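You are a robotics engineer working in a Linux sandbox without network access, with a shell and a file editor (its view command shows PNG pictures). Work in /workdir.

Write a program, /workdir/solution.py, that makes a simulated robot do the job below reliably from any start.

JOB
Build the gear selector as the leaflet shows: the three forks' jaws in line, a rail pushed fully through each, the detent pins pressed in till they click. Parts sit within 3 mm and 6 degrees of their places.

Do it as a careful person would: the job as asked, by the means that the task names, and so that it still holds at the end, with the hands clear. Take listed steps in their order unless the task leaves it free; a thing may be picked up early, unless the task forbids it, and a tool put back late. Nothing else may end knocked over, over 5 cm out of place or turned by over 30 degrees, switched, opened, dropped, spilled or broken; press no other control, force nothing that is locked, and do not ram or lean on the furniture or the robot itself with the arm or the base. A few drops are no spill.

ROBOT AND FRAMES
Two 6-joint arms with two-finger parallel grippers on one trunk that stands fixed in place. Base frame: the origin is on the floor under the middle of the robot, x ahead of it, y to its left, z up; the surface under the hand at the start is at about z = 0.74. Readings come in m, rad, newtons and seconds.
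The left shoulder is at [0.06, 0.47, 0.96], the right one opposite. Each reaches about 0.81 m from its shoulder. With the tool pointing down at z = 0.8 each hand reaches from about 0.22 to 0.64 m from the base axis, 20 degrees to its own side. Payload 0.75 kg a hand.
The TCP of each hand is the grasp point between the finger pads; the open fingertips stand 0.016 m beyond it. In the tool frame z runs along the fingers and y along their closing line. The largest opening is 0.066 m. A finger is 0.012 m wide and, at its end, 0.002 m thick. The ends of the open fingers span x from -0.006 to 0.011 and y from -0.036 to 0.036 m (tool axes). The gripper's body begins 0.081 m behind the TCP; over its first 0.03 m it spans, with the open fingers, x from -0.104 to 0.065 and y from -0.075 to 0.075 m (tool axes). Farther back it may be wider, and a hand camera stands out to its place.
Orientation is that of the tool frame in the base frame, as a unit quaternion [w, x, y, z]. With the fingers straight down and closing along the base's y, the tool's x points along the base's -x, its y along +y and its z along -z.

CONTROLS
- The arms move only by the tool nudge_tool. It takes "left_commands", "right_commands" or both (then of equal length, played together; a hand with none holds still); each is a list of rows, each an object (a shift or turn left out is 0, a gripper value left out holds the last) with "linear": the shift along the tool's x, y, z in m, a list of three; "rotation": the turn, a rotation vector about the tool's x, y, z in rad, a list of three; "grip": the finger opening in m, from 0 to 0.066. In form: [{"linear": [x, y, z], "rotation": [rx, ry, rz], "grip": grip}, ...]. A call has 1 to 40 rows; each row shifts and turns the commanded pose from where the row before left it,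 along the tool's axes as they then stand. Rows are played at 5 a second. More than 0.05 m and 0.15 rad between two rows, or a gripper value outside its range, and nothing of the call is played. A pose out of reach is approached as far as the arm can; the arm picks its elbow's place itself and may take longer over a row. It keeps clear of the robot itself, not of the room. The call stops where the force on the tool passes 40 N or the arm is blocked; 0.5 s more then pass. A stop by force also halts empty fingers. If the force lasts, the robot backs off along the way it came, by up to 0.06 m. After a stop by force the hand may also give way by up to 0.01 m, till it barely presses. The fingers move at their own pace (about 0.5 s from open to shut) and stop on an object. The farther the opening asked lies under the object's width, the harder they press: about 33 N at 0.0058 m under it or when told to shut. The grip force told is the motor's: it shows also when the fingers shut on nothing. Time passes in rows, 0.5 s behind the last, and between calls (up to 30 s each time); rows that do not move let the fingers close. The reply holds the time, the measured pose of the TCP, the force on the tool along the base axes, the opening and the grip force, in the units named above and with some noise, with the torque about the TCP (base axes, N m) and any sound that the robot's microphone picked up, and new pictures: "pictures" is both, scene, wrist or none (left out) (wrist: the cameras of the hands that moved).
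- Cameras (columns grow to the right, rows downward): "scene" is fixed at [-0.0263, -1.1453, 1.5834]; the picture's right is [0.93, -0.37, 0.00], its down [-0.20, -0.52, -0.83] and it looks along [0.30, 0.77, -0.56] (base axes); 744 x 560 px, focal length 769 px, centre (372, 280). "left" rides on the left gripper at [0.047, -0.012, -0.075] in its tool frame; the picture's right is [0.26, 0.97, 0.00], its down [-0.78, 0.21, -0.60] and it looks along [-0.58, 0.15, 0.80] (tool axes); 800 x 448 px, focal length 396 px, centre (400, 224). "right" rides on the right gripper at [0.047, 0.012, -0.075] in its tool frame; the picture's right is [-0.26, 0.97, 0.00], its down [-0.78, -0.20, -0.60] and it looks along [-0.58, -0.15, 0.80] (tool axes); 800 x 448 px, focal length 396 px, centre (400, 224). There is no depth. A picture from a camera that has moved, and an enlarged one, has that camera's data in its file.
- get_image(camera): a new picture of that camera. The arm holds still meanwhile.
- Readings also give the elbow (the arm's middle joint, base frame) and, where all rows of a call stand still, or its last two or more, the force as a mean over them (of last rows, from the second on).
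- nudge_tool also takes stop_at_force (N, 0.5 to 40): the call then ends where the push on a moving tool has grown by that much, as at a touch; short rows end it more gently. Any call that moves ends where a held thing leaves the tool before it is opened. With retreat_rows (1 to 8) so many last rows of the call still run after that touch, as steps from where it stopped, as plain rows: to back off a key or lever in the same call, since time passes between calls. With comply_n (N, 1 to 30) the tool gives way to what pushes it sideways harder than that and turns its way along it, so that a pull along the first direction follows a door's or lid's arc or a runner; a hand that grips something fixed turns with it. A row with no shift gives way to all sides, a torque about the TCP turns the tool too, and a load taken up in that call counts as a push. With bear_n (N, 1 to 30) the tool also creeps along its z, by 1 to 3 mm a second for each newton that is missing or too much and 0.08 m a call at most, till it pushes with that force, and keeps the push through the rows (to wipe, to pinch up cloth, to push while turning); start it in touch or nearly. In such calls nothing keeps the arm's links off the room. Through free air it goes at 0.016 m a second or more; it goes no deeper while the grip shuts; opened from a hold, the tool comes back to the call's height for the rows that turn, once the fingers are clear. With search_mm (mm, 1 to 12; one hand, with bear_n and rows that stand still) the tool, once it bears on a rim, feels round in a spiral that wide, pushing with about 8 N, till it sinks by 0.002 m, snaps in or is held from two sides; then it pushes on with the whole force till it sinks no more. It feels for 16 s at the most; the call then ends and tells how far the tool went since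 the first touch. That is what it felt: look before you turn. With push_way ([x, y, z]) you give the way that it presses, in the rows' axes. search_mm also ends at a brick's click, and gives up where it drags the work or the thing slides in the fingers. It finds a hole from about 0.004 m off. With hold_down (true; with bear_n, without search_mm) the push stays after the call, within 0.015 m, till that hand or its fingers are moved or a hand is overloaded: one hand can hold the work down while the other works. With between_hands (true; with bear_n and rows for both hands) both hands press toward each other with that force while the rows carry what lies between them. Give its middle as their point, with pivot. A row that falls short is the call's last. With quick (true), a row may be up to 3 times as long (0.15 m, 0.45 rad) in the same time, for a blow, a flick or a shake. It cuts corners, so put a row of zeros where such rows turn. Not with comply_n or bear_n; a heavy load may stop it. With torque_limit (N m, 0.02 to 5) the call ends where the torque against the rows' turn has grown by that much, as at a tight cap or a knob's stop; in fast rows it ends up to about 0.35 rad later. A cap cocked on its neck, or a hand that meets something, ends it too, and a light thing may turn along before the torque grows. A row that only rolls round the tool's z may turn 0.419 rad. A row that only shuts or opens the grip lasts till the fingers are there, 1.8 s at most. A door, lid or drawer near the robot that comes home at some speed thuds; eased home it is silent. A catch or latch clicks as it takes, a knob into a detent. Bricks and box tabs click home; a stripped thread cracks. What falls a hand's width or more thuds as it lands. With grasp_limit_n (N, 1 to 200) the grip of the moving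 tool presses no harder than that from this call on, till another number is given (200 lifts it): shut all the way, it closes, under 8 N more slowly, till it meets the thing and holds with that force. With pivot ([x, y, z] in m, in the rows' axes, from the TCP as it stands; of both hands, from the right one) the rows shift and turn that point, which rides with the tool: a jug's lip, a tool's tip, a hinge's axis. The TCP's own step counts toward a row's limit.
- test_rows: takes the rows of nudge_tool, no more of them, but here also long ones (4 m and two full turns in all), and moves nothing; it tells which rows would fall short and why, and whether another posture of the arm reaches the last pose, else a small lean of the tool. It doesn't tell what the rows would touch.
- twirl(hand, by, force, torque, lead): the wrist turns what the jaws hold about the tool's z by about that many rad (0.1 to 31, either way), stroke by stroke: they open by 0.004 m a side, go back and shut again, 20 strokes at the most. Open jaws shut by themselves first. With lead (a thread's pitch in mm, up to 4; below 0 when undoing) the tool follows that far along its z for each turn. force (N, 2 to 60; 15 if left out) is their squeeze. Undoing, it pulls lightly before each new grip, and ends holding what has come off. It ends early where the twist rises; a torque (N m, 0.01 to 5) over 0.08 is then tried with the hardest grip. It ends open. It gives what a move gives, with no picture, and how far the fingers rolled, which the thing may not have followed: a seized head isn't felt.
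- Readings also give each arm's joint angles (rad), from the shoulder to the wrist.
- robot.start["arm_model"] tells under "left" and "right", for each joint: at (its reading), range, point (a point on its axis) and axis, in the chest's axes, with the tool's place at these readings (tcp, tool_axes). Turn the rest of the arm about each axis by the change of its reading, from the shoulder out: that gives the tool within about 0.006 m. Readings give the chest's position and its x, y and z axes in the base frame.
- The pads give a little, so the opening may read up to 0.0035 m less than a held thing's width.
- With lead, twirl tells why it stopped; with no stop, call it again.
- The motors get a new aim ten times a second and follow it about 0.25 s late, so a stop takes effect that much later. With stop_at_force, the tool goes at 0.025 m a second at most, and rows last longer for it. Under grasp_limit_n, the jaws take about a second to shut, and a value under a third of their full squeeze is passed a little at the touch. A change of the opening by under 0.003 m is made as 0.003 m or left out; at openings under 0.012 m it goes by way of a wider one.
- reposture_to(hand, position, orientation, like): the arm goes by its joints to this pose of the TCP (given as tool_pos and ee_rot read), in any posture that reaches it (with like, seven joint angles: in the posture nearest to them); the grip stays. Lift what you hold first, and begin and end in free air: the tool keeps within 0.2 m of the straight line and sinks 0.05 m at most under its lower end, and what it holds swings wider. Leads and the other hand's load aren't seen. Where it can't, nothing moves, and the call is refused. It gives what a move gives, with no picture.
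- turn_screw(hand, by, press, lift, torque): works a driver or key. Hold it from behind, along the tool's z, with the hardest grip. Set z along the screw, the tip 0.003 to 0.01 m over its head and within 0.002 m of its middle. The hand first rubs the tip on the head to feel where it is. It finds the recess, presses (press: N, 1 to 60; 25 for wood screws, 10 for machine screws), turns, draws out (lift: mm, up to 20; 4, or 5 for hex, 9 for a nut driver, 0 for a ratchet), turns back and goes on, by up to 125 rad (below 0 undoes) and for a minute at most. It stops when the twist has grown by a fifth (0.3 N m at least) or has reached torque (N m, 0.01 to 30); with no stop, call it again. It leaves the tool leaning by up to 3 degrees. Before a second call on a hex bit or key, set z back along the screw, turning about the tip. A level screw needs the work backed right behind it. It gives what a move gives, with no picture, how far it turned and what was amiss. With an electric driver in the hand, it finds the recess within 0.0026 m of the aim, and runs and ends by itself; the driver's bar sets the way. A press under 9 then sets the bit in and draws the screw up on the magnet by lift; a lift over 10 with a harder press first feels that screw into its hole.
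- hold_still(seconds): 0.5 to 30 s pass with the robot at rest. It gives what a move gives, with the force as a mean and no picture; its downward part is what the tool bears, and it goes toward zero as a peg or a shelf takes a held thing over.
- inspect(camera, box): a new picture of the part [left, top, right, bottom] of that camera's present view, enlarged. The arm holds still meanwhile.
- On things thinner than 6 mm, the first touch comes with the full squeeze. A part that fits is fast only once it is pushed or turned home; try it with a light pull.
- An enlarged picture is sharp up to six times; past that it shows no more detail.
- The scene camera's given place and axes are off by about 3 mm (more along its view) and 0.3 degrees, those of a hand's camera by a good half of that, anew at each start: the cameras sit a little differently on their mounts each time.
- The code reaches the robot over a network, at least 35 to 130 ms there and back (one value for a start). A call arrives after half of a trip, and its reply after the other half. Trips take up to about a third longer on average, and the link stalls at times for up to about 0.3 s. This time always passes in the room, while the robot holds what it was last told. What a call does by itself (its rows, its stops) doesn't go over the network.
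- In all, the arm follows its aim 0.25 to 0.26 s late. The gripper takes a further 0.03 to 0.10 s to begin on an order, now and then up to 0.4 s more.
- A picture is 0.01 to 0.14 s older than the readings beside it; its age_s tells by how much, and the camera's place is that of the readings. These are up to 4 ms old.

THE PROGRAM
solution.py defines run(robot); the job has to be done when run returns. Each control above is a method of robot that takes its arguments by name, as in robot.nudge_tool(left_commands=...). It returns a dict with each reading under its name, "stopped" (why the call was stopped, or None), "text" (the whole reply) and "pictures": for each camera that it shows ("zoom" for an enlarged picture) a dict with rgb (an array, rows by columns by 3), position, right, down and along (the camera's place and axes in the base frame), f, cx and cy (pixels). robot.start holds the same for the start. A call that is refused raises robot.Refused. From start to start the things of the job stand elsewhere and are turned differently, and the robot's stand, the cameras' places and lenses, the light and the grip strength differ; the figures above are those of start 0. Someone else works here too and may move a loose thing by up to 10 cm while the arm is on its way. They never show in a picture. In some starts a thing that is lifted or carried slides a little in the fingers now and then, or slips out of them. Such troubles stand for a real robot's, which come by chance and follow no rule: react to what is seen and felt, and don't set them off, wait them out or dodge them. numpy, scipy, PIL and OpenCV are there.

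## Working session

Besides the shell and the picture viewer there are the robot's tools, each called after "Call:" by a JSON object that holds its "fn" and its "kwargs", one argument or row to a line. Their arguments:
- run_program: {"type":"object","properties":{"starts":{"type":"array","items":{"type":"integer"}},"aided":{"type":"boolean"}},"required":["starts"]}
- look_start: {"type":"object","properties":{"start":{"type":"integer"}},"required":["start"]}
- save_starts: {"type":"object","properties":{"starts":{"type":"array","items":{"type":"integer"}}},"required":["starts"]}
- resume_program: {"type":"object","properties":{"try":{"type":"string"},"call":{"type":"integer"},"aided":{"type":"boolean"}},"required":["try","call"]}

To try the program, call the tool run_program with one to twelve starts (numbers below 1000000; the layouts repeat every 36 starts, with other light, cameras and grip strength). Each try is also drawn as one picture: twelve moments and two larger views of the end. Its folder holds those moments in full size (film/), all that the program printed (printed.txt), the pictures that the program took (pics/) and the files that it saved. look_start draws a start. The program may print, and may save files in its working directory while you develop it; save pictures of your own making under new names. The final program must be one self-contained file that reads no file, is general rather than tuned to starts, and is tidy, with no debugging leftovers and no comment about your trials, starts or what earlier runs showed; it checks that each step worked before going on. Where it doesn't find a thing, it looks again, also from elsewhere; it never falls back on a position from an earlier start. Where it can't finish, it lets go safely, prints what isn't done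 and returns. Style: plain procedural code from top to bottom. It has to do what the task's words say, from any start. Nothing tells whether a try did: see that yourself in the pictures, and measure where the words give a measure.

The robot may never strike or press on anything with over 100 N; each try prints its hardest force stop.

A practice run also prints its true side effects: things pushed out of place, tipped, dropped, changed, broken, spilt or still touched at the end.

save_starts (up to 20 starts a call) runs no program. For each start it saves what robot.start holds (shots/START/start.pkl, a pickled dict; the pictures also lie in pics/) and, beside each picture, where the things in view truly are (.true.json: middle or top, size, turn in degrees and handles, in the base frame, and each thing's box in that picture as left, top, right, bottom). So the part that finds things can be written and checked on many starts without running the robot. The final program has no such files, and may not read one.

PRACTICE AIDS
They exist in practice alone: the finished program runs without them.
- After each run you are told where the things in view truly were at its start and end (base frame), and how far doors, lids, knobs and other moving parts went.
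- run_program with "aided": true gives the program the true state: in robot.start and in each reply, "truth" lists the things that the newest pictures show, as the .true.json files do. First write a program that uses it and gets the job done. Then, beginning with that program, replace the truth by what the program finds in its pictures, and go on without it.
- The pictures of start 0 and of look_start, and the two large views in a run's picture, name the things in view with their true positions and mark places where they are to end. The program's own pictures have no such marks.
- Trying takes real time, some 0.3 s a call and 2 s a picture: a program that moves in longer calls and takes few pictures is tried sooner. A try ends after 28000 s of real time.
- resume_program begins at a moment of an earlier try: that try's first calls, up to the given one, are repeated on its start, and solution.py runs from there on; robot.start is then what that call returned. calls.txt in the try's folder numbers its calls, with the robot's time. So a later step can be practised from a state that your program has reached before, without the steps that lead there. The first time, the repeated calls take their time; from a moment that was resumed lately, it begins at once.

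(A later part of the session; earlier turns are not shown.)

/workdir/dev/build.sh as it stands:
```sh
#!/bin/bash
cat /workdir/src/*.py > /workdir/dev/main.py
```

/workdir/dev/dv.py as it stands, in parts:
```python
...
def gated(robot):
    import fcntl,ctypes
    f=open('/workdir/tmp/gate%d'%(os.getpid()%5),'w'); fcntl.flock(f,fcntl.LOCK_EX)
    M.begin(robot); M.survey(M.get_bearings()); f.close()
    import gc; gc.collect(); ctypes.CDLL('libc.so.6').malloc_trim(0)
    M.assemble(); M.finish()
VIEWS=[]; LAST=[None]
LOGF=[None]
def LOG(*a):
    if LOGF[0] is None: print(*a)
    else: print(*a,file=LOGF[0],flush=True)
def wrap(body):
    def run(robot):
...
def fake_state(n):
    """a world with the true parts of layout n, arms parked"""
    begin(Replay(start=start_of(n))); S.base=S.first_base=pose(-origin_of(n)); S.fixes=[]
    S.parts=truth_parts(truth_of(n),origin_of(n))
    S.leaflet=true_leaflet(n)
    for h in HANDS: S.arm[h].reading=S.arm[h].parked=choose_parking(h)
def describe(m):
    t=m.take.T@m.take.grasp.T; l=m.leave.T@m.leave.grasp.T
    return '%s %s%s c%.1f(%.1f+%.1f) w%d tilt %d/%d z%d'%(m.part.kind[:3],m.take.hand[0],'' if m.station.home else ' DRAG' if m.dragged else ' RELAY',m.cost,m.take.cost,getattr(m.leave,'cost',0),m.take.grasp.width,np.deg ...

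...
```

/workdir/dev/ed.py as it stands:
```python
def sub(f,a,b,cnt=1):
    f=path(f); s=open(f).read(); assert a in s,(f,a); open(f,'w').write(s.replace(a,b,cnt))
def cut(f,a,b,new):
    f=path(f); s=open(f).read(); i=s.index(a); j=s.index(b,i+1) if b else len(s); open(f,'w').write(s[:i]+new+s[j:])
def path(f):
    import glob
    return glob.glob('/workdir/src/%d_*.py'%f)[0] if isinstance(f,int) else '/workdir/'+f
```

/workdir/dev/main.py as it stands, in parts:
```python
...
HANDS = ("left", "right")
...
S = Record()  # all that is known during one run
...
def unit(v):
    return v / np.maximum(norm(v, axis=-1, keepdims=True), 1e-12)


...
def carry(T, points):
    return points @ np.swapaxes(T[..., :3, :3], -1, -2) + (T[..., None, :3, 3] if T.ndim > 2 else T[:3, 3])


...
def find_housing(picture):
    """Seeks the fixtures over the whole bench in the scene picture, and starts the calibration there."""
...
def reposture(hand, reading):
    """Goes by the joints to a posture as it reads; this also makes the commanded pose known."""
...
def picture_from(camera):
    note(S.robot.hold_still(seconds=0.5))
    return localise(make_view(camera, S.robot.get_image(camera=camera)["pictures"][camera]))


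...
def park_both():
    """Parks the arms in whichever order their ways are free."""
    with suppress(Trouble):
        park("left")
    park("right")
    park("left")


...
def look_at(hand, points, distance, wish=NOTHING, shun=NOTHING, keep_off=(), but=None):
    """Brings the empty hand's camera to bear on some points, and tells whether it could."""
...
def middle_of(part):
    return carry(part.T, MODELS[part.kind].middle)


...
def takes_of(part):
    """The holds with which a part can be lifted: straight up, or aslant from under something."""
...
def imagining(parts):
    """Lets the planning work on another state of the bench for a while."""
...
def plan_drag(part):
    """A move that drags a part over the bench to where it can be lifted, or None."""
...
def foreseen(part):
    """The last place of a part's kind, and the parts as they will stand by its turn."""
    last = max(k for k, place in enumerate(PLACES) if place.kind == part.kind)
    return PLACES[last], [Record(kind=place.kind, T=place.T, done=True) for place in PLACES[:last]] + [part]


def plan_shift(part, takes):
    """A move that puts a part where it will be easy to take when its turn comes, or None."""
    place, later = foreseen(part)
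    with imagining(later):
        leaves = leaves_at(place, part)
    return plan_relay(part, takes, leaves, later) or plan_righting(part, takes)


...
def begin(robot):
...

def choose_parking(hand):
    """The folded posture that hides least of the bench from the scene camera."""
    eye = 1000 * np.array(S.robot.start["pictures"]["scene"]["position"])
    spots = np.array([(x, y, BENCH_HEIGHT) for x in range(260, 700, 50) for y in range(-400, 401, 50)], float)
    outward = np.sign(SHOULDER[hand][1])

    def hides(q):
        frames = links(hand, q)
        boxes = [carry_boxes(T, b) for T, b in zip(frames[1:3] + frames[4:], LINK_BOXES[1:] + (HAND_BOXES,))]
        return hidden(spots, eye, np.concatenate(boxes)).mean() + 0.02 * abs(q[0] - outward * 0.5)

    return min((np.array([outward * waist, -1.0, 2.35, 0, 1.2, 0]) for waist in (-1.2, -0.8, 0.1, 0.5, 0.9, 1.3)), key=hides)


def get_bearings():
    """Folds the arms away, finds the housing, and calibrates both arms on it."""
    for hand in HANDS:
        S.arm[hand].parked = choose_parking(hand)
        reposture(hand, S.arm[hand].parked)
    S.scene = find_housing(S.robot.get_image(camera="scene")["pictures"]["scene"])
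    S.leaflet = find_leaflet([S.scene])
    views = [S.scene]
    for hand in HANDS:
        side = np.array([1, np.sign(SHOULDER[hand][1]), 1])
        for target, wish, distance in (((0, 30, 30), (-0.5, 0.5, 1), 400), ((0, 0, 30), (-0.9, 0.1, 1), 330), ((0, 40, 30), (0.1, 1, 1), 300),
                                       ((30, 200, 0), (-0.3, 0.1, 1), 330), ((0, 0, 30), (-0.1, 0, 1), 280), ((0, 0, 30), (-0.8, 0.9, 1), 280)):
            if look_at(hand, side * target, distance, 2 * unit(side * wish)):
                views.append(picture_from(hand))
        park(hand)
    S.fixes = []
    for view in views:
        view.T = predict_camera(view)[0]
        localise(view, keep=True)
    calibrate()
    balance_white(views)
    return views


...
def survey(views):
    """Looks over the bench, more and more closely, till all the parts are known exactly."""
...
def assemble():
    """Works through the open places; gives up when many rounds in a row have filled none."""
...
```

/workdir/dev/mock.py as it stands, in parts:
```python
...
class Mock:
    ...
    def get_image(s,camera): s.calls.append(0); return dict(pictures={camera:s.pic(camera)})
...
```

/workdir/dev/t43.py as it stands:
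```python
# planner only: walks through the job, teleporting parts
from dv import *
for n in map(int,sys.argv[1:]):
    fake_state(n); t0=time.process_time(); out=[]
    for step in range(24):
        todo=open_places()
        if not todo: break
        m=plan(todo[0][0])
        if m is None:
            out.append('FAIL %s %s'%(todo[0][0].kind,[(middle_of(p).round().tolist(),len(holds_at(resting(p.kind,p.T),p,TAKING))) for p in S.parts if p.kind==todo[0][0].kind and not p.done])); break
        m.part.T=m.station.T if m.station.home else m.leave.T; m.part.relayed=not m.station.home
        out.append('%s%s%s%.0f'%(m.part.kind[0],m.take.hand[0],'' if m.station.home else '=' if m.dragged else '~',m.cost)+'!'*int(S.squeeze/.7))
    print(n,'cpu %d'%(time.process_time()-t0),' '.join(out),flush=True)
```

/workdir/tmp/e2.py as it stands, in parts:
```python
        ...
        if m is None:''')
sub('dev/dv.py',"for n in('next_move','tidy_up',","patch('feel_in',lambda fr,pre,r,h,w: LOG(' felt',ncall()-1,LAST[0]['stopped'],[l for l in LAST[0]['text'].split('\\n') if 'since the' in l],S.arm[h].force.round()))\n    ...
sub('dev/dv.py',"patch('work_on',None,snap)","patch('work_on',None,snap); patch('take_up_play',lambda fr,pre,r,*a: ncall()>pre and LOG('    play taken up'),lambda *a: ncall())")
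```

```bash
cd /workdir/dev; export OMP_NUM_THREADS=1 OPENBLAS_NUM_THREADS=1; nproc; cat ../src/30_vision.py
```

```text
1
# ------------------------------------------------------------------------------------------------ vision

def make_view(camera, picture):
    """A picture with what is known of its camera, and with the arms as they stood."""
    rgb = picture["rgb"].astype(np.float32)
    red, green, blue = rgb.transpose(2, 0, 1)
    shades = np.dstack([rgb.mean(2), 1.5 * (red - green), blue - (red + green) / 2])
    view = Record(camera=camera, rgb=picture["rgb"], shades=cv2.GaussianBlur(shades, (0, 0), 0.6), f=picture["f"],
                  centre=np.array([picture["cx"], picture["cy"]]), size=np.array(rgb.shape[1::-1]),
                  told=told_pose(picture), grain=None, maps=None)
    if camera in HANDS:
        view.reading = solve_joints(camera, view.told @ inv(S.mount[camera]))
    if S.base is not None:
        view.T, view.readings = predict_camera(view)[0], {hand: arm.reading for hand, arm in S.arm.items()}
        view.arms = np.concatenate([arm_boxes(hand) for hand in HANDS])
        view.arms[:, 4] += 1.5
        view.arms = view.arms[[box_distance(view.T[:3, 3], b[None]) > 1 for b in view.arms]]
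    return view


def told_pose(picture):
    axes = np.c_[picture["right"], picture["down"], picture["along"]]
    return pose(1000 * np.array(picture["position"]), Rotation.from_matrix(axes).as_matrix())


def project(view, points):
    """Pixels and depths of world points."""
    inside = (points - view.T[:3, 3]) @ view.T[:3, :3]
    return view.centre + view.f * inside[..., :2] / np.maximum(inside[..., 2:], 1.0), inside[..., 2]


def pixel_rays(view, pixels):
    flat = (np.asarray(pixels, float) - view.centre) / view.f
    return unit(np.concatenate([flat, np.ones(flat.shape[:-1] + (1,))], -1) @ view.T[:3, :3].T)


def in_picture(view, pixels, depths):
    return (depths > 25) & ((pixels > 4) & (pixels < view.size - 4)).all(-1)


def shown_edges(model, T, view, screens=None):
    """The edge samples of a model at T that a view should show, with their pixels and normals there."""
    edges = model.edges
    eye = carry(inv(T), view.T[:3, 3])
    sight = unit(eye - edges[:, 0])
    first, second = (sight * edges[:, 2]).sum(1), (sight * edges[:, 3]).sum(1)
    outline = first * second <= 0
    faced = np.where(edges[:, 5, 0] > 0, outline, (np.maximum(first, second) > 0.15) | (first == 0))
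    faced &= abs((sight * edges[:, 1]).sum(1)) < 0.97
    edges, outline = edges[faced], outline[faced]
    points = carry(T, edges[:, 0])
    pixels, depths = project(view, points)
    keep = in_picture(view, pixels, depths)
    if screens is not None:
        lifted = edges[keep, 0] + 0.5 * (edges[keep, 2] + edges[keep, 3])
        keep[keep] = ~(hidden(lifted, eye, model.screens) | hidden(carry(T, lifted), view.T[:3, 3], screens))
    edges, points, pixels = edges[keep], points[keep], pixels[keep]
    normals = unit(project(view, points + 0.1 * edges[:, 1] @ T[:3, :3].T)[0] - pixels)[:, ::-1] * (1, -1)
    bright, outward = (np.sign(((project(view, points + 0.1 * side @ T[:3, :3].T)[0] - pixels) * normals).sum(1).round(6))
                       for side in (edges[:, 4], edges[:, 2] + edges[:, 3]))
    return Record(points=edges[:, 0], pixels=pixels, normals=normals, bright=bright, outward=outward * outline[keep],
                  weight=np.where(outline[keep], 1.0, 0.5), scale=view.f / depths[keep])


def find_edges(view, shown, reach):
    """How far along its normal the likeliest edge lies from each sample, in pixels, and how clear it is."""
    step = max(0.5, reach / 16)
    offsets = np.arange(-reach - 2 * step, reach + 2.01 * step, step)
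    across = shown.pixels[:, None] + offsets[:, None] * shown.normals[:, None] - 0.5
    profile = 0
    for aside in (-1.2, 0, 1.2):
        spots = (across + aside * max(1, step) * shown.normals[:, None, ::-1] * (1, -1)).astype(np.float32)
        profile = profile + cv2.remap(view.shades, spots, None, cv2.INTER_LINEAR, borderMode=cv2.BORDER_REPLICATE) / 3
    change = profile[:, 2:] - profile[:, :-2]
    slope = norm(change, axis=2)
    slope[shown.bright[:, None] * change[..., 0] < -0.5 * slope] = 0
    peak = (slope[:, 1:-1] >= slope[:, :-2]) & (slope[:, 1:-1] > slope[:, 2:])
    contrast = slope[:, 1:-1] / (profile[:, 2:-2, 0] + 40) / min(1, 2 * step)
    clear = peak * contrast ** 2 / (contrast ** 2 + 0.05 ** 2) * np.sqrt(np.minimum(contrast / 0.3, 1))
    best = np.argmax(clear * np.exp(-1.5 * (offsets[2:-2] / reach) ** 2), 1)
    rows = np.arange(len(best))
    before, top, after = (slope[rows, best + k] for k in range(3))
    between = np.clip(0.5 * (before - after) / np.minimum(before - 2 * top + after, -1e-6), -1, 1)
    return offsets[best + 2] + step * between, clear[rows, best]


def fit(model, T, views, belief, screens, reaches, slack=0.01):
    """Moves a model from T onto the edges that the views show; belief is the information held about T.

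    Each view may be off sideways by about the slack, and may show things a little fat or thin. Gives the
    pose, the information that the views add, and for each view the edge found and the edge looked for.
    """
    start, faults = T, np.zeros((len(views), 3))
    information, found, sought = np.zeros((6, 6)), np.zeros(len(views)), np.zeros(len(views))
    for reach in reaches:
        matches = []
        for k, view in enumerate(views):
            shown = shown_edges(model, T, view, np.concatenate([screens, view.arms]))
            if len(shown.points) >= 8:
                shown.effects = np.c_[shown.normals, shown.outward] * shown.scale[:, None]
                shown.pixels = shown.pixels + (shown.effects @ faults[k])[:, None] * shown.normals
                shown.reach = max(2.5, reach * np.median(shown.scale))
                offsets, shown.clear = find_edges(view, shown, shown.reach)
                matches.append((k, shown, (shown.pixels * shown.normals).sum(1) + offsets))
        for _ in range(3):
            information, pull, found, sought, ties = np.zeros((6, 6)), np.zeros(6), 0 * found, 0 * sought, []
            for k, shown, target in matches:
                into = inv(views[k].T) @ T
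                inside = carry(into, shown.points)
                flat = inside[:, :2] / inside[:, 2:]
                miss = target - ((views[k].centre + views[k].f * flat) * shown.normals).sum(1)
                slope = views[k].f / inside[:, 2:] * np.c_[shown.normals, -(shown.normals * flat).sum(1)] @ into[:3, :3]
                J = np.c_[slope, np.cross(shown.points, slope), shown.effects]
                rest = (miss - shown.effects @ faults[k]) / shown.reach
                weight = shown.weight * shown.clear / (1 + (rest / 0.3) ** 2)
                weight *= min(1, 40 / max(weight.sum(), 1)) / (0.5 ** 2 + (0.25 * shown.scale) ** 2)
                A = J.T @ (np.c_[J, miss] * weight[:, None])
                tie = np.linalg.solve(A[6:, 6:9] + np.diag(np.array([slack, slack, 0.15]) ** -2), np.delete(A[6:], (6, 7, 8), 1))
                information += A[:6, :6] - A[:6, 6:9] @ tie[:, :6]
                pull += A[:6, 9] - A[:6, 6:9] @ tie[:, 6]
                found[k], sought[k] = shown.weight @ (shown.clear * np.exp(-0.5 * (rest / 0.45) ** 2)), shown.weight.sum()
                ties.append((k, tie))
            step = np.linalg.solve(information + belief, pull + belief @ to_twist(inv(T) @ start))
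            T = T @ from_twist(step)
            for k, tie in ties:
                faults[k] = tie @ np.r_[-step, 1]
    return Record(T=T, information=information, found=found, sought=sought, count=sought.sum(),
                  quality=found.sum() / max(sought.sum(), 1))


def believe(*spreads):
    """The information about a pose whose shifts (mm) and turns (degrees) are known so well."""
    return np.diag(1 / (np.array(spreads) * (1, 1, 1, DEG, DEG, DEG)) ** 2)


def grain(view):
    """The direction of the edges about each pixel, as a vector of twice their normal's angle."""
    if view.grain is None:
        smooth = cv2.GaussianBlur(view.shades, (0, 0), 0.7)
        gx, gy = cv2.Sobel(smooth, -1, 1, 0) / 8, cv2.Sobel(smooth, -1, 0, 1) / 8
        doubled = np.dstack([(gx * gx - gy * gy).sum(2), 2 * (gx * gy).sum(2)])
        size = norm(doubled, axis=2) + 1e-6
        contrast = size / (smooth[..., 0] + 40) ** 2
        view.grain = cv2.GaussianBlur(doubled * (contrast / (contrast + 0.03 ** 2) / size)[..., None], (0, 0), 1.5).astype(np.float16)
    return view.grain


def agreement(view, pixels, normals):
    """How well the picture's edges at these pixels lie across these normals, from -1 to 1."""
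    spots = np.clip(pixels, 0, view.size - 1).astype(int)
    there = grain(view)[spots[..., 1], spots[..., 0]] * in_picture(view, pixels, np.inf)[..., None]
    return there[..., 0] * (normals[..., 0] ** 2 - normals[..., 1] ** 2) + there[..., 1] * 2 * normals.prod(-1)


# ------------------------------------------------------------------------------------------- calibration
# The unknown errors: the base's place in the world, each arm's joint offsets, each camera's seat.

JOINT_ERRORS = {"left": slice(6, 12), "right": slice(12, 18)}
CAMERA_ERRORS = {"left": slice(18, 24), "right": slice(24, 30), "scene": slice(30, 36)}
ERROR_SPREADS = np.r_[15, 15, 1.5, 3e-4, 3e-4, 0.03, [0.04] * 12, ([2.0] * 3 + [0.004] * 3) * 2, 4, 4, 8, [0.006] * 3]
MODEL_SLACK = np.diag(np.repeat([0.25, 0.0008], 3) ** 2)


def predict_camera(view):
    """A view's world pose by the calibration, and how a change of each error would move it."""
    J = np.zeros((6, len(S.errors)))
    J[:, :6] = np.eye(6)
    T = view.told
    if view.camera in HANDS:
        frames = links(view.camera, view.reading + S.errors[JOINT_ERRORS[view.camera]])
        J[:, JOINT_ERRORS[view.camera]] = adjoint(S.base) @ joint_twists(frames)
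        T = frames[-1] @ S.mount[view.camera]
    T = S.base @ T @ from_twist(S.errors[CAMERA_ERRORS[view.camera]])
    J[:, CAMERA_ERRORS[view.camera]] = adjoint(T)
    return T, J


def calibrate():
    """Solves for the errors from all the views that were placed against the fixtures."""
    for _ in range(4):
        information = np.diag(ERROR_SPREADS ** -2.0)
        pull = -information @ S.errors
        for fix in S.fixes:
            T, J = predict_camera(fix)
            miss = to_twist(fix.T @ inv(T))
            weight = fix.weight / (1 + miss @ fix.weight @ miss / 30) if fix.used else fix.weight
            fix.used = True
            information += J.T @ weight @ J
            pull += J.T @ weight @ miss
        S.covariance = inv(information)
        S.errors = S.errors + S.covariance @ pull
        S.base = from_twist(S.errors[:6]) @ S.first_base


def swing_onto_fixtures(view, reach=70):
    """Turns a view whose aim is only roughly known till the fixtures' edges meet the picture's."""
    field = np.pad(grain(view).astype(np.float32), ((reach, reach), (reach, reach), (0, 0)))
    start, best = view.T, (0, view.T)
    for roll, closer in product(np.arange(-6, 7, 2) * DEG, (-10, 0, 10)):
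        view.T = start @ shift(z=closer) @ turn(2, roll)
        shown = shown_edges(FIXTURES, np.eye(4), view, view.arms)
        score = np.zeros((2 * reach + 1, 2 * reach + 1), np.float32)
        for (x, y), (a, b) in zip(shown.pixels[::2].astype(int), shown.normals[::2]):
            score += field[y:y + len(score), x:x + len(score)] @ np.float32([a * a - b * b, 2 * a * b])
        if score.max() > best[0]:
            middle = shown.pixels.mean(0)
            moved = middle + np.unravel_index(score.argmax(), score.shape)[::-1] - reach
            swing = np.cross(pixel_rays(view, moved), pixel_rays(view, middle)) @ view.T[:3, :3]
            best = (score.max(), view.T @ from_twist(np.r_[NOTHING, swing]))
    view.T = best[1]


def localise(view, keep=False):
    """Places a view against the fixtures if it shows enough of them, and adds it to the calibration."""
    predicted, J = predict_camera(view)
    covariance = J @ S.covariance @ J.T + 4 * MODEL_SLACK
    doubt = np.sqrt(np.trace(covariance[:3, :3]))
    if doubt > 6 and view.camera in HANDS:
        swing_onto_fixtures(view)
    reaches = (8, 6, 4, 3, 2, 1.2, 0.8) if doubt > 3 else (2.5, 1.5, 0.8)
    result = fit(FIXTURES, np.eye(4), [view], inv(covariance), part_screens(), reaches)
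    view.quality, view.count = result.quality, result.count
    view.placed = result.count >= 60 and result.quality >= 0.3
    if not view.placed:
        view.T = predicted
        return view
    view.T = inv(result.T) @ view.T
    weight = inv(inv(result.information + believe(1e3, 1e3, 1e3, 90, 90, 90)) + MODEL_SLACK)
    S.fixes.append(Record(camera=view.camera, told=view.told, reading=getattr(view, "reading", None), T=view.T,
                          weight=weight, used=False))
    if not keep:
        calibrate()
    return view


def find_housing(picture):
    """Seeks the fixtures over the whole bench in the scene picture, and starts the calibration there."""
    view = make_view("scene", picture)
    view.T, best = view.told, (0, None)
    shifts = np.array([(x, y, 0) for x in np.arange(-180, 181, 4.0) for y in np.arange(-280, 281, 4.0)])
    for yaw in np.arange(-12, 13, 3) * DEG:
        T = shift(420, 0, BENCH_HEIGHT) @ turn(2, yaw)
        shown = shown_edges(FIXTURES, T, view, np.zeros((0, 5, 3)))
        score = sum(agreement(view, project(view, point + shifts)[0], normal)
                    for point, normal in zip(carry(T, shown.points[::9]), shown.normals[::9]))
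        if score.max() > best[0]:
            best = (score.max(), pose(shifts[score.argmax()]) @ T)
    S.base = S.first_base = inv(best[1])
    S.errors, S.covariance, S.fixes = np.zeros(36), np.diag(ERROR_SPREADS ** 2), []
    return localise(make_view("scene", picture))


def part_screens(but=None):
    return np.concatenate([np.zeros((0, 5, 3))] + [carry_boxes(part.T, MODELS[part.kind].screens)
                                                    for part in S.parts if part is not but])
```

```bash
cd /workdir/dev; export OMP_NUM_THREADS=1 OPENBLAS_NUM_THREADS=1; cat ../src/60_find.py; (python3 t43.py $(seq 0 2 35) > ../tmp/w0.txt 2>&1 &  python3 t43.py $(seq 1 2 35) > ../tmp/w1.txt 2>&1 &) 
```

```text
# ------------------------------------------------------------------------------------- finding the parts

WANTED = {"cranked fork": 2, "straight fork": 1, "rail": 3, "pin": 3}
BENCH_AREA = np.array([(205, -660), (790, 660)])
GOOD_FIT = 0.35
THINNING = {"cranked fork": 3, "straight fork": 3, "rail": 3, "pin": 1}
APART = {"cranked fork": 15 * DEG, "straight fork": 15 * DEG, "rail": 3 * DEG, "pin": 40 * DEG}


def on_bench(points):
    flat = carry(inv(S.base), points)[..., :2]
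    return ((flat > BENCH_AREA[0]) & (flat < BENCH_AREA[1])).all(-1)


def rays_down_to(view, pixels, height):
    """Where the rays through pixels come down to a height; far away for those that never do."""
    rays = pixel_rays(view, pixels)
    return view.T[:3, 3] + rays * ((height - view.T[2, 3]) / np.minimum(rays[..., 2], -0.05))[..., None]


def colour_maps(view):
    """Which pixels show the bench and what is on it, and which of those are yellow or black."""
    if view.maps is None:
        grid = np.stack(np.meshgrid(*(np.arange(3, size, 6) for size in view.size)), -1)
        ground = rays_down_to(view, grid, 0).reshape(-1, 3)

        def covered(boxes):
            cells = hidden(ground + Z, view.T[:3, 3], boxes).reshape(grid.shape[:2]).astype(np.uint8)
            return cv2.resize(cv2.dilate(cells, np.ones((3, 3))), tuple(view.size), interpolation=cv2.INTER_NEAREST) > 0

        free, plate = ~covered(view.arms), covered(FIXTURES.boxes[:1])
        rgb = cv2.GaussianBlur(view.rgb, (0, 0), 1.0) / S.white.get(view.camera, np.ones(3)) + 3
        red, green, blue = rgb.transpose(2, 0, 1)
        bench = free & (green > 1.1 * red) & (green > 0.95 * blue)
        level = np.median(rgb[bench].mean(1)) if bench.any() else 100
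        yellow = (np.minimum(red, green) - blue > 0.16 * (red + blue)) & (red > 0.97 * green) & (red > 0.45 * level)
        black = (rgb.mean(2) < 0.75 * level) & (green < 1.14 * red + 2) & ~yellow
        black = cv2.morphologyEx(black.astype(np.uint8), cv2.MORPH_CLOSE, np.ones((4, 4))) > 0
        view.maps = Record(free=free, yellow=yellow & free, black=black & free, plate=plate)
    return view.maps


def balance_white(views):
    """Takes each camera's colour cast from the grey metal of the housing."""
    spots = np.array([(x, y, z) for x in range(-50, 51, 5) for y, z in ((-95, 54.8), (88, 60.1), (-80, FLOOR), (0, FLOOR), (45, FLOOR))])
    colours = {}
    for view in views:
        pixels, depths = project(view, spots)
        seen = in_picture(view, pixels, depths) & ~hidden(spots, view.T[:3, 3], view.arms)
        colours.setdefault(view.camera, []).extend(view.rgb[tuple(pixels[seen, ::-1].astype(int).T)] + 1.0)
    S.white = {camera: 3 * np.median(found / np.sum(found, 1, keepdims=True), 0) for camera, found in colours.items() if len(found) > 20}


def find_spots(views, colour, size):
    """Places in space at which the views agree on a patch of this colour and about this size, best first."""
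    lines, screens = [], all_screens()
    for view in views:
        maps = colour_maps(view)
        mask = getattr(maps, colour) & ~(maps.plate & (colour == "black"))
        _, _, stats, middles = cv2.connectedComponentsWithStats(cv2.morphologyEx(mask.astype(np.uint8), cv2.MORPH_OPEN, np.ones((2, 2))))
        for area, middle in zip(stats[1:, 4], middles[1:] + 0.5):
            line = rays_down_to(view, middle, np.arange(3.0, 130.0, 2.0))
            share = area / (size * view.f / project(view, line)[1]) ** 2
            line = line[on_bench(line) & (share > 0.15) & (share < 3.5)]
            line = line[~hidden(line, view.T[:3, 3], screens)]
            if len(line):
                lines.append(line)
    if not lines:
        return []
    points = np.concatenate(lines)
    votes = -0.004 * abs(points[:, 2] - 9)
    for view in views:
        maps = colour_maps(view)
        pixels, depths = project(view, points)
        seen = in_picture(view, pixels, depths)
        seen[seen] = ~hidden(points[seen], view.T[:3, 3], screens)
        at = tuple(pixels[seen, ::-1].astype(int).T)
        inside = cv2.distanceTransform(getattr(maps, colour).astype(np.uint8), cv2.DIST_L2, 3)[at] * depths[seen] / view.f
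        votes[seen] += maps.free[at] * np.where(inside > 0, 0.5 + np.minimum(1.2 * inside / size, 0.5), -0.7)
    ends = np.cumsum([len(line) for line in lines])
    best = [end - len(line) + votes[end - len(line):end].argmax() for line, end in zip(lines, ends)]
    spots = []
    for k in sorted(best, key=lambda k: -votes[k]):
        if (votes[k] > 0.5 and all(norm(points[k] - spot) > 10 for spot in spots) and box_distance(points[k], screens) > 2.5
                and box_distance(points[k], leaflet_boxes()) > 15):
            spots.append(points[k])
    return spots


def leaflet_boxes():
    return carry_boxes(S.base, LEAFLET_GUESS) if S.leaflet is None else carry_boxes(S.leaflet, LEAFLET.boxes)


def all_screens(but=None):
    leaflet = [] if S.leaflet is None else [leaflet_boxes()]
    return np.concatenate([FIXTURES.screens, part_screens(but)] + leaflet)


def guesses_for_forks(first, second):
    for kind, crank in (("cranked fork", 38), ("straight fork", 0)):
        for a, b in ((first, second), (second, first))[:1 + bool(crank)]:
            upright = along_z((a + b) / 2, b - a, np.cross(b - a, Z)) @ turn(1, -90 * DEG)
            for roll in np.arange(0, 360, 10) * DEG:
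                yield kind, upright @ turn(0, roll) @ shift(-crank, 0, -101)


def guesses_for_pin(spot):
    ways = [(np.cos(a), np.sin(a), rise) for a in np.arange(0, 360, 15) * DEG for rise in (0, -0.3)] + [Z, -Z]
    return [("pin", along_z(spot, way, np.cross(Z, way) + 1e-6 * Y) @ shift(z=-10)) for way in ways]


def guesses_for_rail(spot, tip_heights, bearings=np.arange(0, 360, 1.5) * DEG):
    for a, height in product(bearings, tip_heights):
        way = np.array([np.cos(a), np.sin(a), (height - spot[2]) / 210])
        yield "rail", along_z(spot, way, np.cross(Z, way)) @ shift(z=-KNOB_LENGTH / 2)


def guesses_like(part):
    """Poses that a look from afar can hardly tell from a part's."""
    sight = unit(middle_of(part) - S.scene.T[:3, 3])
    if part.kind == "pin":
        return guesses_for_pin(middle_of(part))
    if part.kind == "rail":
        knob, tip = carry(part.T, np.outer((KNOB_LENGTH / 2, RAIL_LENGTH), Z))
        bearings = np.arctan2(*(tip - knob)[1::-1]) + np.arange(-9, 9.1, 0.6) * DEG
        return [guess for height, tip_height in ((9, 6), (RACK_HEIGHT, RACK_HEIGHT), (knob[2], 6), (knob[2], tip[2]))
                for guess in guesses_for_rail(knob + sight * (height - knob[2]) / sight[2], [tip_height], bearings)]
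    return [(part.kind, pose(a * sight) @ part.T) for a in range(-24, 25, 4)]


def gap_under(kind, T, but=None):
    """How far a part at T is from touching anything; below 0 if it would be inside something."""
    others = [carry_boxes(part.T, MODELS[part.kind].screens) for part in S.parts if part is not but]
    return box_distance(carry(T, MODELS[kind].edges[::3, 0]), np.concatenate([FIXTURES.boxes, carry_boxes(S.base, ROOM[:1])] + others)).min()


def fit_part(kind, T, views, belief, but=None, reaches=(4, 2.5, 1.5, 1.0, 0.8)):
    if MODELS[kind].round:
        belief = belief + np.diag([0, 0, 0, 0, 0, 1e8])
    return fit(MODELS[kind], T, views, belief, all_screens(but), reaches, slack=0.35)


NUDGES = np.array(list(product(np.arange(-4, 5, 2), np.arange(-4, 5, 2), (-2.5, 0, 2.5))))


def rough_fit(kind, T, views):
    """How well a guess agrees with the views after the best small shift, and the guess so shifted."""
    sparse = Record(edges=MODELS[kind].edges[::THINNING[kind]])
    score, total = 0, 20 / THINNING[kind]
    for view in views:
        shown = shown_edges(sparse, T, view)
        moved = project(view, T[:3, 3] + NUDGES)[0] - project(view, T[:3, 3])[0]
        score = score + agreement(view, shown.pixels + moved[:, None], shown.normals) @ shown.weight
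        total += shown.weight.sum()
    return score.max() / total, kind, pose(NUDGES[score.argmax()]) @ T


def best_guess(guesses, spot, views, but=None):
    """Fits the few guesses that agree best with the sharpest views of a spot, and gives the best fit."""
    def sharpness(view):
        pixel, depth = project(view, spot)
        seen = in_picture(view, pixel, depth) and not hidden(spot[None], view.T[:3, 3], np.concatenate([view.arms, screens]))[0]
        return view.f / depth if seen else 0

    screens = all_screens(but)
    sharp = [view for view in sorted(views, key=sharpness, reverse=True)[:6] if sharpness(view) > 0]
    scored = [rough_fit(kind, T, sharp[:4]) for kind, T in guesses if sharp and carry(T, MODELS[kind].edges[::20, 0])[:, 2].min() > -9]
    fits, tried = [], []
    for score, kind, T in sorted(scored, key=lambda entry: -entry[0]):
        if len(tried) == 5 or score < 0.1 or any(kind == other and norm(to_twist(inv(U) @ T)[3:]) < APART[kind] for other, U in tried):
            continue
        tried.append((kind, T))
        result = fit_part(kind, T, sharp, believe(3, 3, 3, 8, 8, 8), but, (3.5, 2.5, 1.5, 1.0, 0.8))
        part = Record(kind=kind, T=result.T, quality=result.quality, exact=False, relayed=False, handy=False, plain=0)
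        part.done = is_in_a_place(part)
        if kind == "rail" and not part.done:  # any long edge looks like a shaft
            part.quality = min(part.quality, 1.2 * fit(KNOB, part.T, sharp, believe(*[0.3] * 6), screens, (1.0, 0.8), 0.35).quality)
        if result.count > 25 and (part.done or abs(gap_under(kind, result.T, but)) < 3.5):
            fits.append(part)
    return max(fits, key=lambda part: part.quality, default=None)


def middle_of(part):
    return carry(part.T, MODELS[part.kind].middle)


def missing(*kinds):
    return sum(WANTED[kind] - sum(part.kind == kind for part in S.parts) for kind in kinds or WANTED)


def detect_parts(views):
    """Adds the parts that the views show and that aren't known yet. Gives the patches that may be those still missing."""
    def unexplained(spot):
        return all(box_distance(spot, carry_boxes(part.T, MODELS[part.kind].boxes)) > 4 for part in S.parts)

    def take(candidates):
        for part, spot in sorted((c for c in candidates if c[0] is not None), key=lambda c: -c[0].quality):
            middle = middle_of(part)
            if part.quality > GOOD_FIT and missing(part.kind) and on_bench(middle) and unexplained(spot) and unexplained(middle):
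                S.parts.append(part)

    yellow, black = [], []
    if missing("cranked fork", "straight fork", "pin"):
        yellow = [spot for spot in find_spots(views, "yellow", 16) if unexplained(spot)][:16]
        if missing("cranked fork", "straight fork"):
            take([(best_guess(guesses_for_forks(a, b), (a + b) / 2, views), a) for k, a in enumerate(yellow)
                  for b in yellow[:k] if abs(norm(a - b) - 67) < 6])
        if missing("pin"):
            take([(best_guess(guesses_for_pin(spot), spot, views), spot) for spot in yellow if unexplained(spot) and spot[2] < 80])
    for tip_heights in ((6, RACK_HEIGHT), (32, 42, 56, 72, 90))[:1 + S.started]:
        if missing("rail"):
            black = [spot for spot in find_spots(views, "black", 21) if unexplained(spot) and spot[2] < 80][:10]
            take([(best_guess(guesses_for_rail(spot, tip_heights), spot, views), spot) for spot in black])
    return [spot for spots, kinds in ((yellow, ("cranked fork", "straight fork", "pin")), (black, ("rail",))) if missing(*kinds)
            for spot in spots if unexplained(spot)]


def find_leaflet(views):
    """The pose of the standing leaflet, or None."""
    shifts = np.array([(x, y, 0) for x in np.arange(480, 790, 4.0) for y in np.arange(-450, 451, 4.0)]) @ S.base[:3, :3].T
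    best = (0, None)
    for yaw in np.arange(-24, 25, 2) * DEG:
        T, score = S.base @ shift(z=BENCH_HEIGHT) @ turn(2, yaw), 0
        for view, edge in product(views[:1], LEAFLET.edges[::6]):
            points = carry(T, edge[0]) + shifts
            pixels = project(view, points)[0]
            normals = unit(project(view, points + T[:3, :3] @ edge[1])[0] - pixels)[:, ::-1] * (1, -1)
            score = score + agreement(view, pixels, normals)
        if score.max() > best[0]:
            best = (score.max(), pose(shifts[score.argmax()]) @ T)
    result = fit(LEAFLET, best[1], views, believe(20, 20, 0.3, 0.05, 0.05, 5), FIXTURES.screens, (10, 7, 5, 3))
    return result.T if result.quality > GOOD_FIT else None


def times_seen(points, views):
    """In how many views each point shows sharply enough for a part to be found there."""
    counts = np.zeros(len(points))
    for view in views:
        pixels, depths = project(view, points)
        counts += (in_picture(view, pixels, depths) & (view.f / np.maximum(depths, 1) > 0.75)
                   & ~hidden(points, view.T[:3, 3], np.concatenate([view.arms, all_screens()])))
    return counts


def scene_tiles():
    """Enlarged scene pictures that together show the bench."""
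    view = picture_from("scene")
    corners = project(view, carry(S.base, np.array([(x, y, BENCH_HEIGHT + z) for x in (230, 720) for y in (-500, 500) for z in (0, 110)])))[0]
    low, high = np.maximum(corners.min(0), 0), np.minimum(corners.max(0), view.size)
    return [enlarge(view, [*(low + (high - low) * start), *(low + (high - low) * (np.array(start) + 0.55))])
            for start in product((0, 0.45), repeat=2)]


def look_where_unseen(views, tried):
    """A hand's view of the stretch of bench that the views have shown least, if any is left."""
    points = carry(S.base, np.array([(x, y, BENCH_HEIGHT + 10) for x in range(240, 721, 30) for y in range(-540, 541, 30)], float))
    if S.leaflet is not None:
        points = points[box_distance(points, carry_boxes(S.leaflet, LEAFLET.boxes)) > 10]
    lack = np.maximum(3 - times_seen(points, views), 0) ** 2
    while len(tried) < 16:
        worth = np.exp(-(norm(points[:, None] - points, axis=2) / 110) ** 2) @ lack
        for target in tried:
            worth *= 1 - np.exp(-(norm(points - target, axis=1) / 70) ** 2)
        if worth.max() < 3:
            break
        target = points[worth.argmax()]
        tried.append(target)
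        hand = nearer_hand(target)
        park(OTHER[hand])
        if look_at(hand, target, 340, Z + 0.4 * np.array([np.cos(2.4 * len(tried)), np.sin(2.4 * len(tried)), 0])):
            return [picture_from(hand)]
    return []


def nearer_hand(point):
    return min(HANDS, key=lambda hand: norm(carry(S.base, SHOULDER[hand]) - point))
```

```bash
cd /workdir; export OMP_NUM_THREADS=1 OPENBLAS_NUM_THREADS=1; cat > tmp/e1.py <<'EOF'
from ed import *
sub(90,'''def choose_parking(hand):
    """The folded posture that hides least of the bench from the scene camera."""''','''def parkings(hand):
    """Folded postures, first those that hide least of the bench from the scene camera."""''')
sub(90,'''    return min((np.array([outward * waist, -1.0, 2.35, 0, 1.2, 0]) for waist in (-1.2, -0.8, 0.1, 0.5, 0.9, 1.3)), key=hides)''',
'''    return sorted((np.array([outward * waist, -1.0, 2.35, 0, 1.2, 0]) for waist in (-1.2, -0.8, 0.1, 0.5, 0.9, 1.3)), key=hides)''')
cut(90,'def get_bearings():','    S.leaflet = find_leaflet','''def see_housing():
    """Folds the arms away, in other ways if need be, till the scene camera shows the housing; tells whether it does."""
    for postures in zip(*(parkings(hand) for hand in HANDS)):
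        with suppress(S.robot.Refused):
            for hand, parked in zip(HANDS, postures):
                S.arm[hand].parked = parked
                reposture(hand, parked)
            S.scene = find_housing(S.robot.get_image(camera="scene")["pictures"]["scene"])
            if S.scene.placed:
                return True
    return False


def get_bearings():
    """Calibrates both arms on the housing, and gives the views taken for that."""
''')
sub(90,'''            if look_at(hand, side * target, distance, 2 * unit(side * wish)):
                views.append(picture_from(hand))
''','''            with suppress(Trouble):
                if look_at(hand, side * target, distance, 2 * unit(side * wish)):
                    views.append(picture_from(hand))
''')
sub(90,'''    begin(robot)
    survey(get_bearings())
    assemble()''','''    begin(robot)
    if not see_housing():
        print("Not done: the housing wasn't found, so no part is put in.")
        return
    try:
        survey(get_bearings())
    except (Trouble, robot.Refused) as trouble:
        print("Trouble:", trouble)
    assemble()''')
sub('dev/dv.py','choose_parking(h)','parkings(h)[0]')
sub('dev/dv.py','M.begin(robot); M.survey(','M.begin(robot); assert M.see_housing(); M.survey(')
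EOF
sleep 560; cat tmp/w0.txt tmp/w1.txt
```

```text
0 cpu 81 rr~8 cl3 sl5 cl~6 cr3 rr1 rr1 rr1 pl3 pr4 pr~8 pr3
2 cpu 65 cl3 sr3 cl~6 cr3 rr2 rr2 rr~6 rr1 pl3 pl4 pr3
4 cpu 74 cl3 sl4 cl~6 cr3 rr1 rr2 rr~10 rr1 pl4 pl~4 pl3 pl~7 pl3
6 cpu 70 cl3 sl6 cl~6 cr3 rr1 rr2 rr2 pl3 pl4 pr~4 pr3
8 cpu 92 cl3 sr4 cl~6 cr3 rr1 rr2 rr2 pl3 pr~4 pr3 pl8
10 cpu 89 cl3 sl3 cl~7 cr3 rr1 rr2 rr~13 rr1 pr4 pr~5 pr3 pl~7 pl3
12 cpu 99 cl3 sl4 cl4 rr1 rr2 rr2 pl3 pl~7 pl3 pl~9 pl3
1 cpu 74 cl3 sl3 cl3 rr1 rr2 rr~9 rr1 pl4 pl~7 pl3 pl~10 pl3
3 cpu 82 cl3 sr3 cl~6 cr3 rr1 rr2 rr3 pl4 pl4 pr~7 pr3
5 cpu 82 cl3 sl3 cl~6 cr3 rr1 rr3 rr~6 rr1 pl3 pl~4 pl3 pr5
7 cpu 74 cl3 sr3 cl~6 cr3 rr2 rr2 rr3 pl5 pl~4 pl3 pl~8 pl3
9 cpu 72 cl3 sl3 cl~6 cr3 rr1 rr2 rr2 pl~8 pl3 pl~12 pl3 FAIL pin []
11 cpu 63 cl3 sr3 cl~6 cr3 rr2 rr2 rr3 pl3 pl3 pl~8 pl3
13 cpu 89 cl3 sr3 cr5 rr1 rr2 rr2 pl3 pl3 pr~14 pr3
```

```bash
cd /workdir; PYTHONPATH=dev python3 tmp/e1.py; bash dev/build.sh; python3 -m pyflakes dev/main.py 2>&1 | head; sleep 570
```

```text
python3.13: No module named pyflakes
```

```bash
cd /workdir; sleep 330; pgrep -f t43.py; tail -n +8 tmp/w0.txt tmp/w1.txt
```

```text
==> tmp/w0.txt <==
14 cpu 117 cl4 sr3 cl~7 cr3 rr2 rr2 FAIL rail [([11.0, -116.0, 18.0], 1)]
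16 cpu 65 cl3 sl5 cl~6 cr3 rr2 rr2 rr4 pl3 pl3 pr3
18 cpu 70 cl3 sr3 cl~8 cr3 rr1 rr2 rr2 pl4 pl5 pr~9 pr3
20 cpu 99 cl3 sl3 cl3 rr1 rr2 rr2 pl~6 pl3 pl~6 pl3 pr~11 pr4
22 cpu 57 cl3 sr3 cl~6 cr3 rr1 rr2 rr4 pl3 pl4 pl~4 pl3
24 cpu 117 cl3 sl3 cl~6 cr3 rr1 rr2 rr2 pl~5 pl3 pl~10 pl3 pl~14 pl3
26 cpu 99 cl3 sl4 cl~6 cr3 rr1 rr2 rr~8 rr1 pl3 pl~8 pl3 pr~18 pr4
28 cpu 66 cl3 sl3 cl~6 cr3 rr1 rr2 rr2 pl3 pl3 pl3
30 cpu 56 cl3 sr4 cl~6 cr3 rr1 rr2 rl~6 rr1 pl3 pl4 pl~7 pl3
32 cpu 76 cl3 sl3 cl4 rr2 rr2 rr2 pl3 pr~9 pr5 pl~9 pl3
34 cpu 61 cl3 sl3 cl3 rr1 rr2 rr3 pl3 pl3 pl~4 pl3

==> tmp/w1.txt <==
15 cpu 77 cl3 sl3 cl4 rr2 rr2 rl~9 rr2 pl3 pl3 pl~7 pl3
17 cpu 90 cl3 sl4 cl~6 cr3 rr1 rr2 rr3 pr~6 pl3 pr~7 pl3 pl~7 pl3
19 cpu 73 cl3 sl5 cl~6 cr3 rr1 rr2 rr2 pl4 pl4 pr~4 pr3
21 cpu 90 cl3 sr3 cr4 rr1 rr2 rr3 pl3 pr~5 pr3 pr~9 pr3
23 cpu 80 cl3 sl3 cl~6 cr3 rr1 rl~5 rr1 rr~8 rr1 pl4 pl4 pl~5 pl3
25 cpu 80 cl3 sl6 cl~6 cr3 rr1 rr2 rr2 pl3 pl4 pr~4 pr3
27 cpu 80 cl3 sr3 cl3 rr1 rr2 rr2 pl3 pl~5 pl3 pr~6 pr4
29 cpu 127 cl4 cl~7 sl~8 sr3 cr3 rr1 rr2 rr2 pr~4 pr3 pr~4 pr3 pl~12 pl3
31 cpu 76 cl3 sl6 cl~6 cr3 rr1 rr2 rr~3 rr1 pl4 pl5 pl~8 pl3
33 cpu 59 cl3 sr4 cl~6 cr3 rr1 rr2 rr~3 rr1 pl3 pl4 pl4
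35 cpu 69 cl3 sl3 cl~6 cr3 rr1 rr2 rl=4 rl~4 rr1 pl3 pl5 pl~4 pl3
```

```bash
cd /workdir/dev; export OMP_NUM_THREADS=1 OPENBLAS_NUM_THREADS=1; grep "MOVE\|examined.*rail" ../runs/033_start122/log.txt | cut -c1-110 | head -24; cat > t73.py <<'EOF'
from dv import *
fake_state(14)
for p in S.parts: print(p.kind,middle_of(p).round(),p.T[:3,2].round(2))
part=[p for p in S.parts if p.kind=='rail' and middle_of(p)[2]>15 and abs(middle_of(p)[1]+116)<5][0]
def show(h): 
    for k,v in sorted(h.items(),key=lambda kv:kv[1].cost+kv[1].grasp.cost)[:8]: print('   ',k,'c%.1f+%.1f'%(v.cost,v.grasp.cost),'z',carry(v.grasp.T,np.array([3,0,10]))[2].round(),'short',v.grasp.short,'way',v.way.round(2))
print('now'); show(takes_of(part))
with imagining(foreseen(part)[1]): print('later'); show(takes_of(part))
t=takes_of(part); m=plan_shift(part,t); print(m and describe(m))
m=plan_drag(part); print(m and describe(m))
EOF
python3 t73.py
```

```text
 examined 125 rail [  11.3 -115.8   18.4] [-1.    0.01  0.  ] short None 
 examined 135 rail [ 172.1 -270.7   21.5] [-0.  1.  0.] short None 
 examined 145 rail [  24.  -210.9    8.2] [-0.83  0.56 -0.03] short None 
MOVE 152 cra l c3.7(0.9+2.3) w10 tilt 44/45 z99 cpu 61
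MOVE 222 str r c3.0(0.6+1.9) w10 tilt 14/14 z99 cpu 65
MOVE 284 cra l RELAY c6.6(1.0+2.2) w10 tilt 44/45 z99 cpu 68
MOVE 350 cra r c3.0(0.6+1.9) w10 tilt 0/0 z99 cpu 72
MOVE 417 rai r c2.1(0.6+0.8) w12 tilt 15/14 z94 cpu 86
 examined 507 rail [  38.2 -106.9   39.5] [-0.01  1.    0.05] short 92.44944806321043 [  1.4 -92.4  -6.4]
 examined 602 rail [ 38.2 -13.8  40. ] [0. 1. 0.] short -0.5370735572550984 [ 0.1  0.5 -0.4]
MOVE 609 rai r c2.6(0.9+0.9) w12 tilt 15/14 z94 cpu 100
 examined 706 rail [   0.2 -106.1   39.6] [-0.    1.    0.01] short 91.75099248490726 [  0.6 -91.8  -1.5]
 examined 799 rail [  0.1 -13.7  39.9] [-0.  1.  0.] short -0.6278553451073492 [ 0.3  0.6 -0.4]
MOVE 806 rai r c8.0(6.0+0.9) w12 tilt 33/29 z46 cpu 117
 examined 919 rail [-37.9 -59.2  40.3] [0. 1. 0.] short 44.94029602750972 [ -0.  -44.9   0.1]
 examined 1005 rail [-38.4 -14.1  41.3] [-0.01  1.    0.01] short -0.20786425046756563 [0.2 0.2 0.1]
MOVE 1012 pin r c3.8(0.8+3.0) w18 tilt 24/65 z5 cpu 136
MOVE 1147 pin l RELAY c5.5(1.5+0.7) w18 tilt 14/14 z6 cpu 157
MOVE 1231 pin l c3.4(0.4+3.0) w18 tilt 11/65 z5 cpu 170
MOVE 1369 pin l c6.4(3.7+2.7) w18 tilt 35/54 z4 cpu 188
cranked fork [ 85. 232.  62.] [0. 0. 1.]
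straight fork [140. -14.  58.] [0. 0. 1.]
cranked fork [145. 232.  62.] [0. 0. 1.]
rail [  11. -116.   18.] [-1.    0.02  0.  ]
rail [  20. -208.   10.] [-0.83  0.56  0.  ]
rail [ 172. -270.   22.] [-0.  1.  0.]
pin [193. 318.   9.] [-0.86  0.52  0.  ]
pin [130. 149.   9.] [ 0.81 -0.59  0.  ]
pin [-97. -56.   9.] [ 0.91 -0.41  0.  ]
now
later
None
None
```

```bash
cd /workdir; grep -H "^MOVE.*rai.* z\([0-5][0-9]\?\|1[4-9][0-9]\|2[0-9][0-9]\) " runs/0[23]*/log.txt | cut -c1-130; for r in 033_start122:806 033_start143:1275; do f=runs/${r%:*}/log.txt; grep -A60 "^MOVE ${r#*:}" $f | grep "measure_held\|TROUB\|crept\|grip" | cut -c1-120 | head -12; echo; done
```

```text
runs/033_start122/log.txt:MOVE 806 rai r c8.0(6.0+0.9) w12 tilt 33/29 z46 cpu 117
runs/033_start143/log.txt:MOVE 1269 rai l RELAY c16.4(11.6+2.3) w12 tilt 44/44 z45 cpu 181
 crept 822 take_hold left -0.4
 grip 823 right 0 -> 11.2
  measure_held 833 rail q 0.35 n 267 doubt 0.80 [-0.   0.2 -0.1 -0.2 -0.1  0.3] r0.42 s0.32 s0.36
  measure_held 839 rail q 0.32 n 410 doubt 0.61 [ 2.1 -0.6 -1.4  0.  -0.1 -0. ] r0.39 s0.33 s0.35 l0.31 l0.25
  measure_held 839 rail q 0.32 n 409 doubt 0.61 [ 2.1 -0.6 -1.4  0.  -0.1 -0. ] r0.39 s0.33 s0.35 l0.31 l0.25
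  measure_held 839 rail q 0.32 n 411 doubt 0.61 [ 2.2 -0.8 -1.4  0.  -0.1 -0. ] r0.35 s0.33 s0.35 l0.32 l0.25
  measure_held 839 rail q 0.26 n 403 doubt 0.84 [ 7.3 -0.3  3.7  0.1  0.4 -0.2] r0.12 s0.33 s0.29 l0.26 l0.19
  measure_held 839 rail q 0.27 n 403 doubt 0.66 [-1.8  1.1  1.2 -0.   0.   0. ] r0.39 s0.32 s0.35 l0.03 l0.18
  measure_held 844 rail q 0.31 n 552 doubt 0.56 [ 0.4 -0.  -0.2  0.  -0.  -0. ] r0.39 s0.33 s0.35 l0.33 l0.25 l0.33 l0.2
  measure_held 844 rail q 0.31 n 552 doubt 0.56 [ 0.4 -0.  -0.2  0.  -0.  -0. ] r0.38 s0.33 s0.34 l0.33 l0.25 l0.33 l0.2
  measure_held 844 rail q 0.28 n 549 doubt 0.57 [-1.9  0.2 -0.7  0.1  0.7 -0.2] r0.36 s0.31 s0.30 l0.30 l0.21 l0.29 l0.2
  measure_held 844 rail q 0.27 n 519 doubt 0.61 [10.4  0.2  7.1  0.1  0.3 -0.1] r0.22 s0.33 s0.31 l0.26 l0.22 l0.25 l0.2
```

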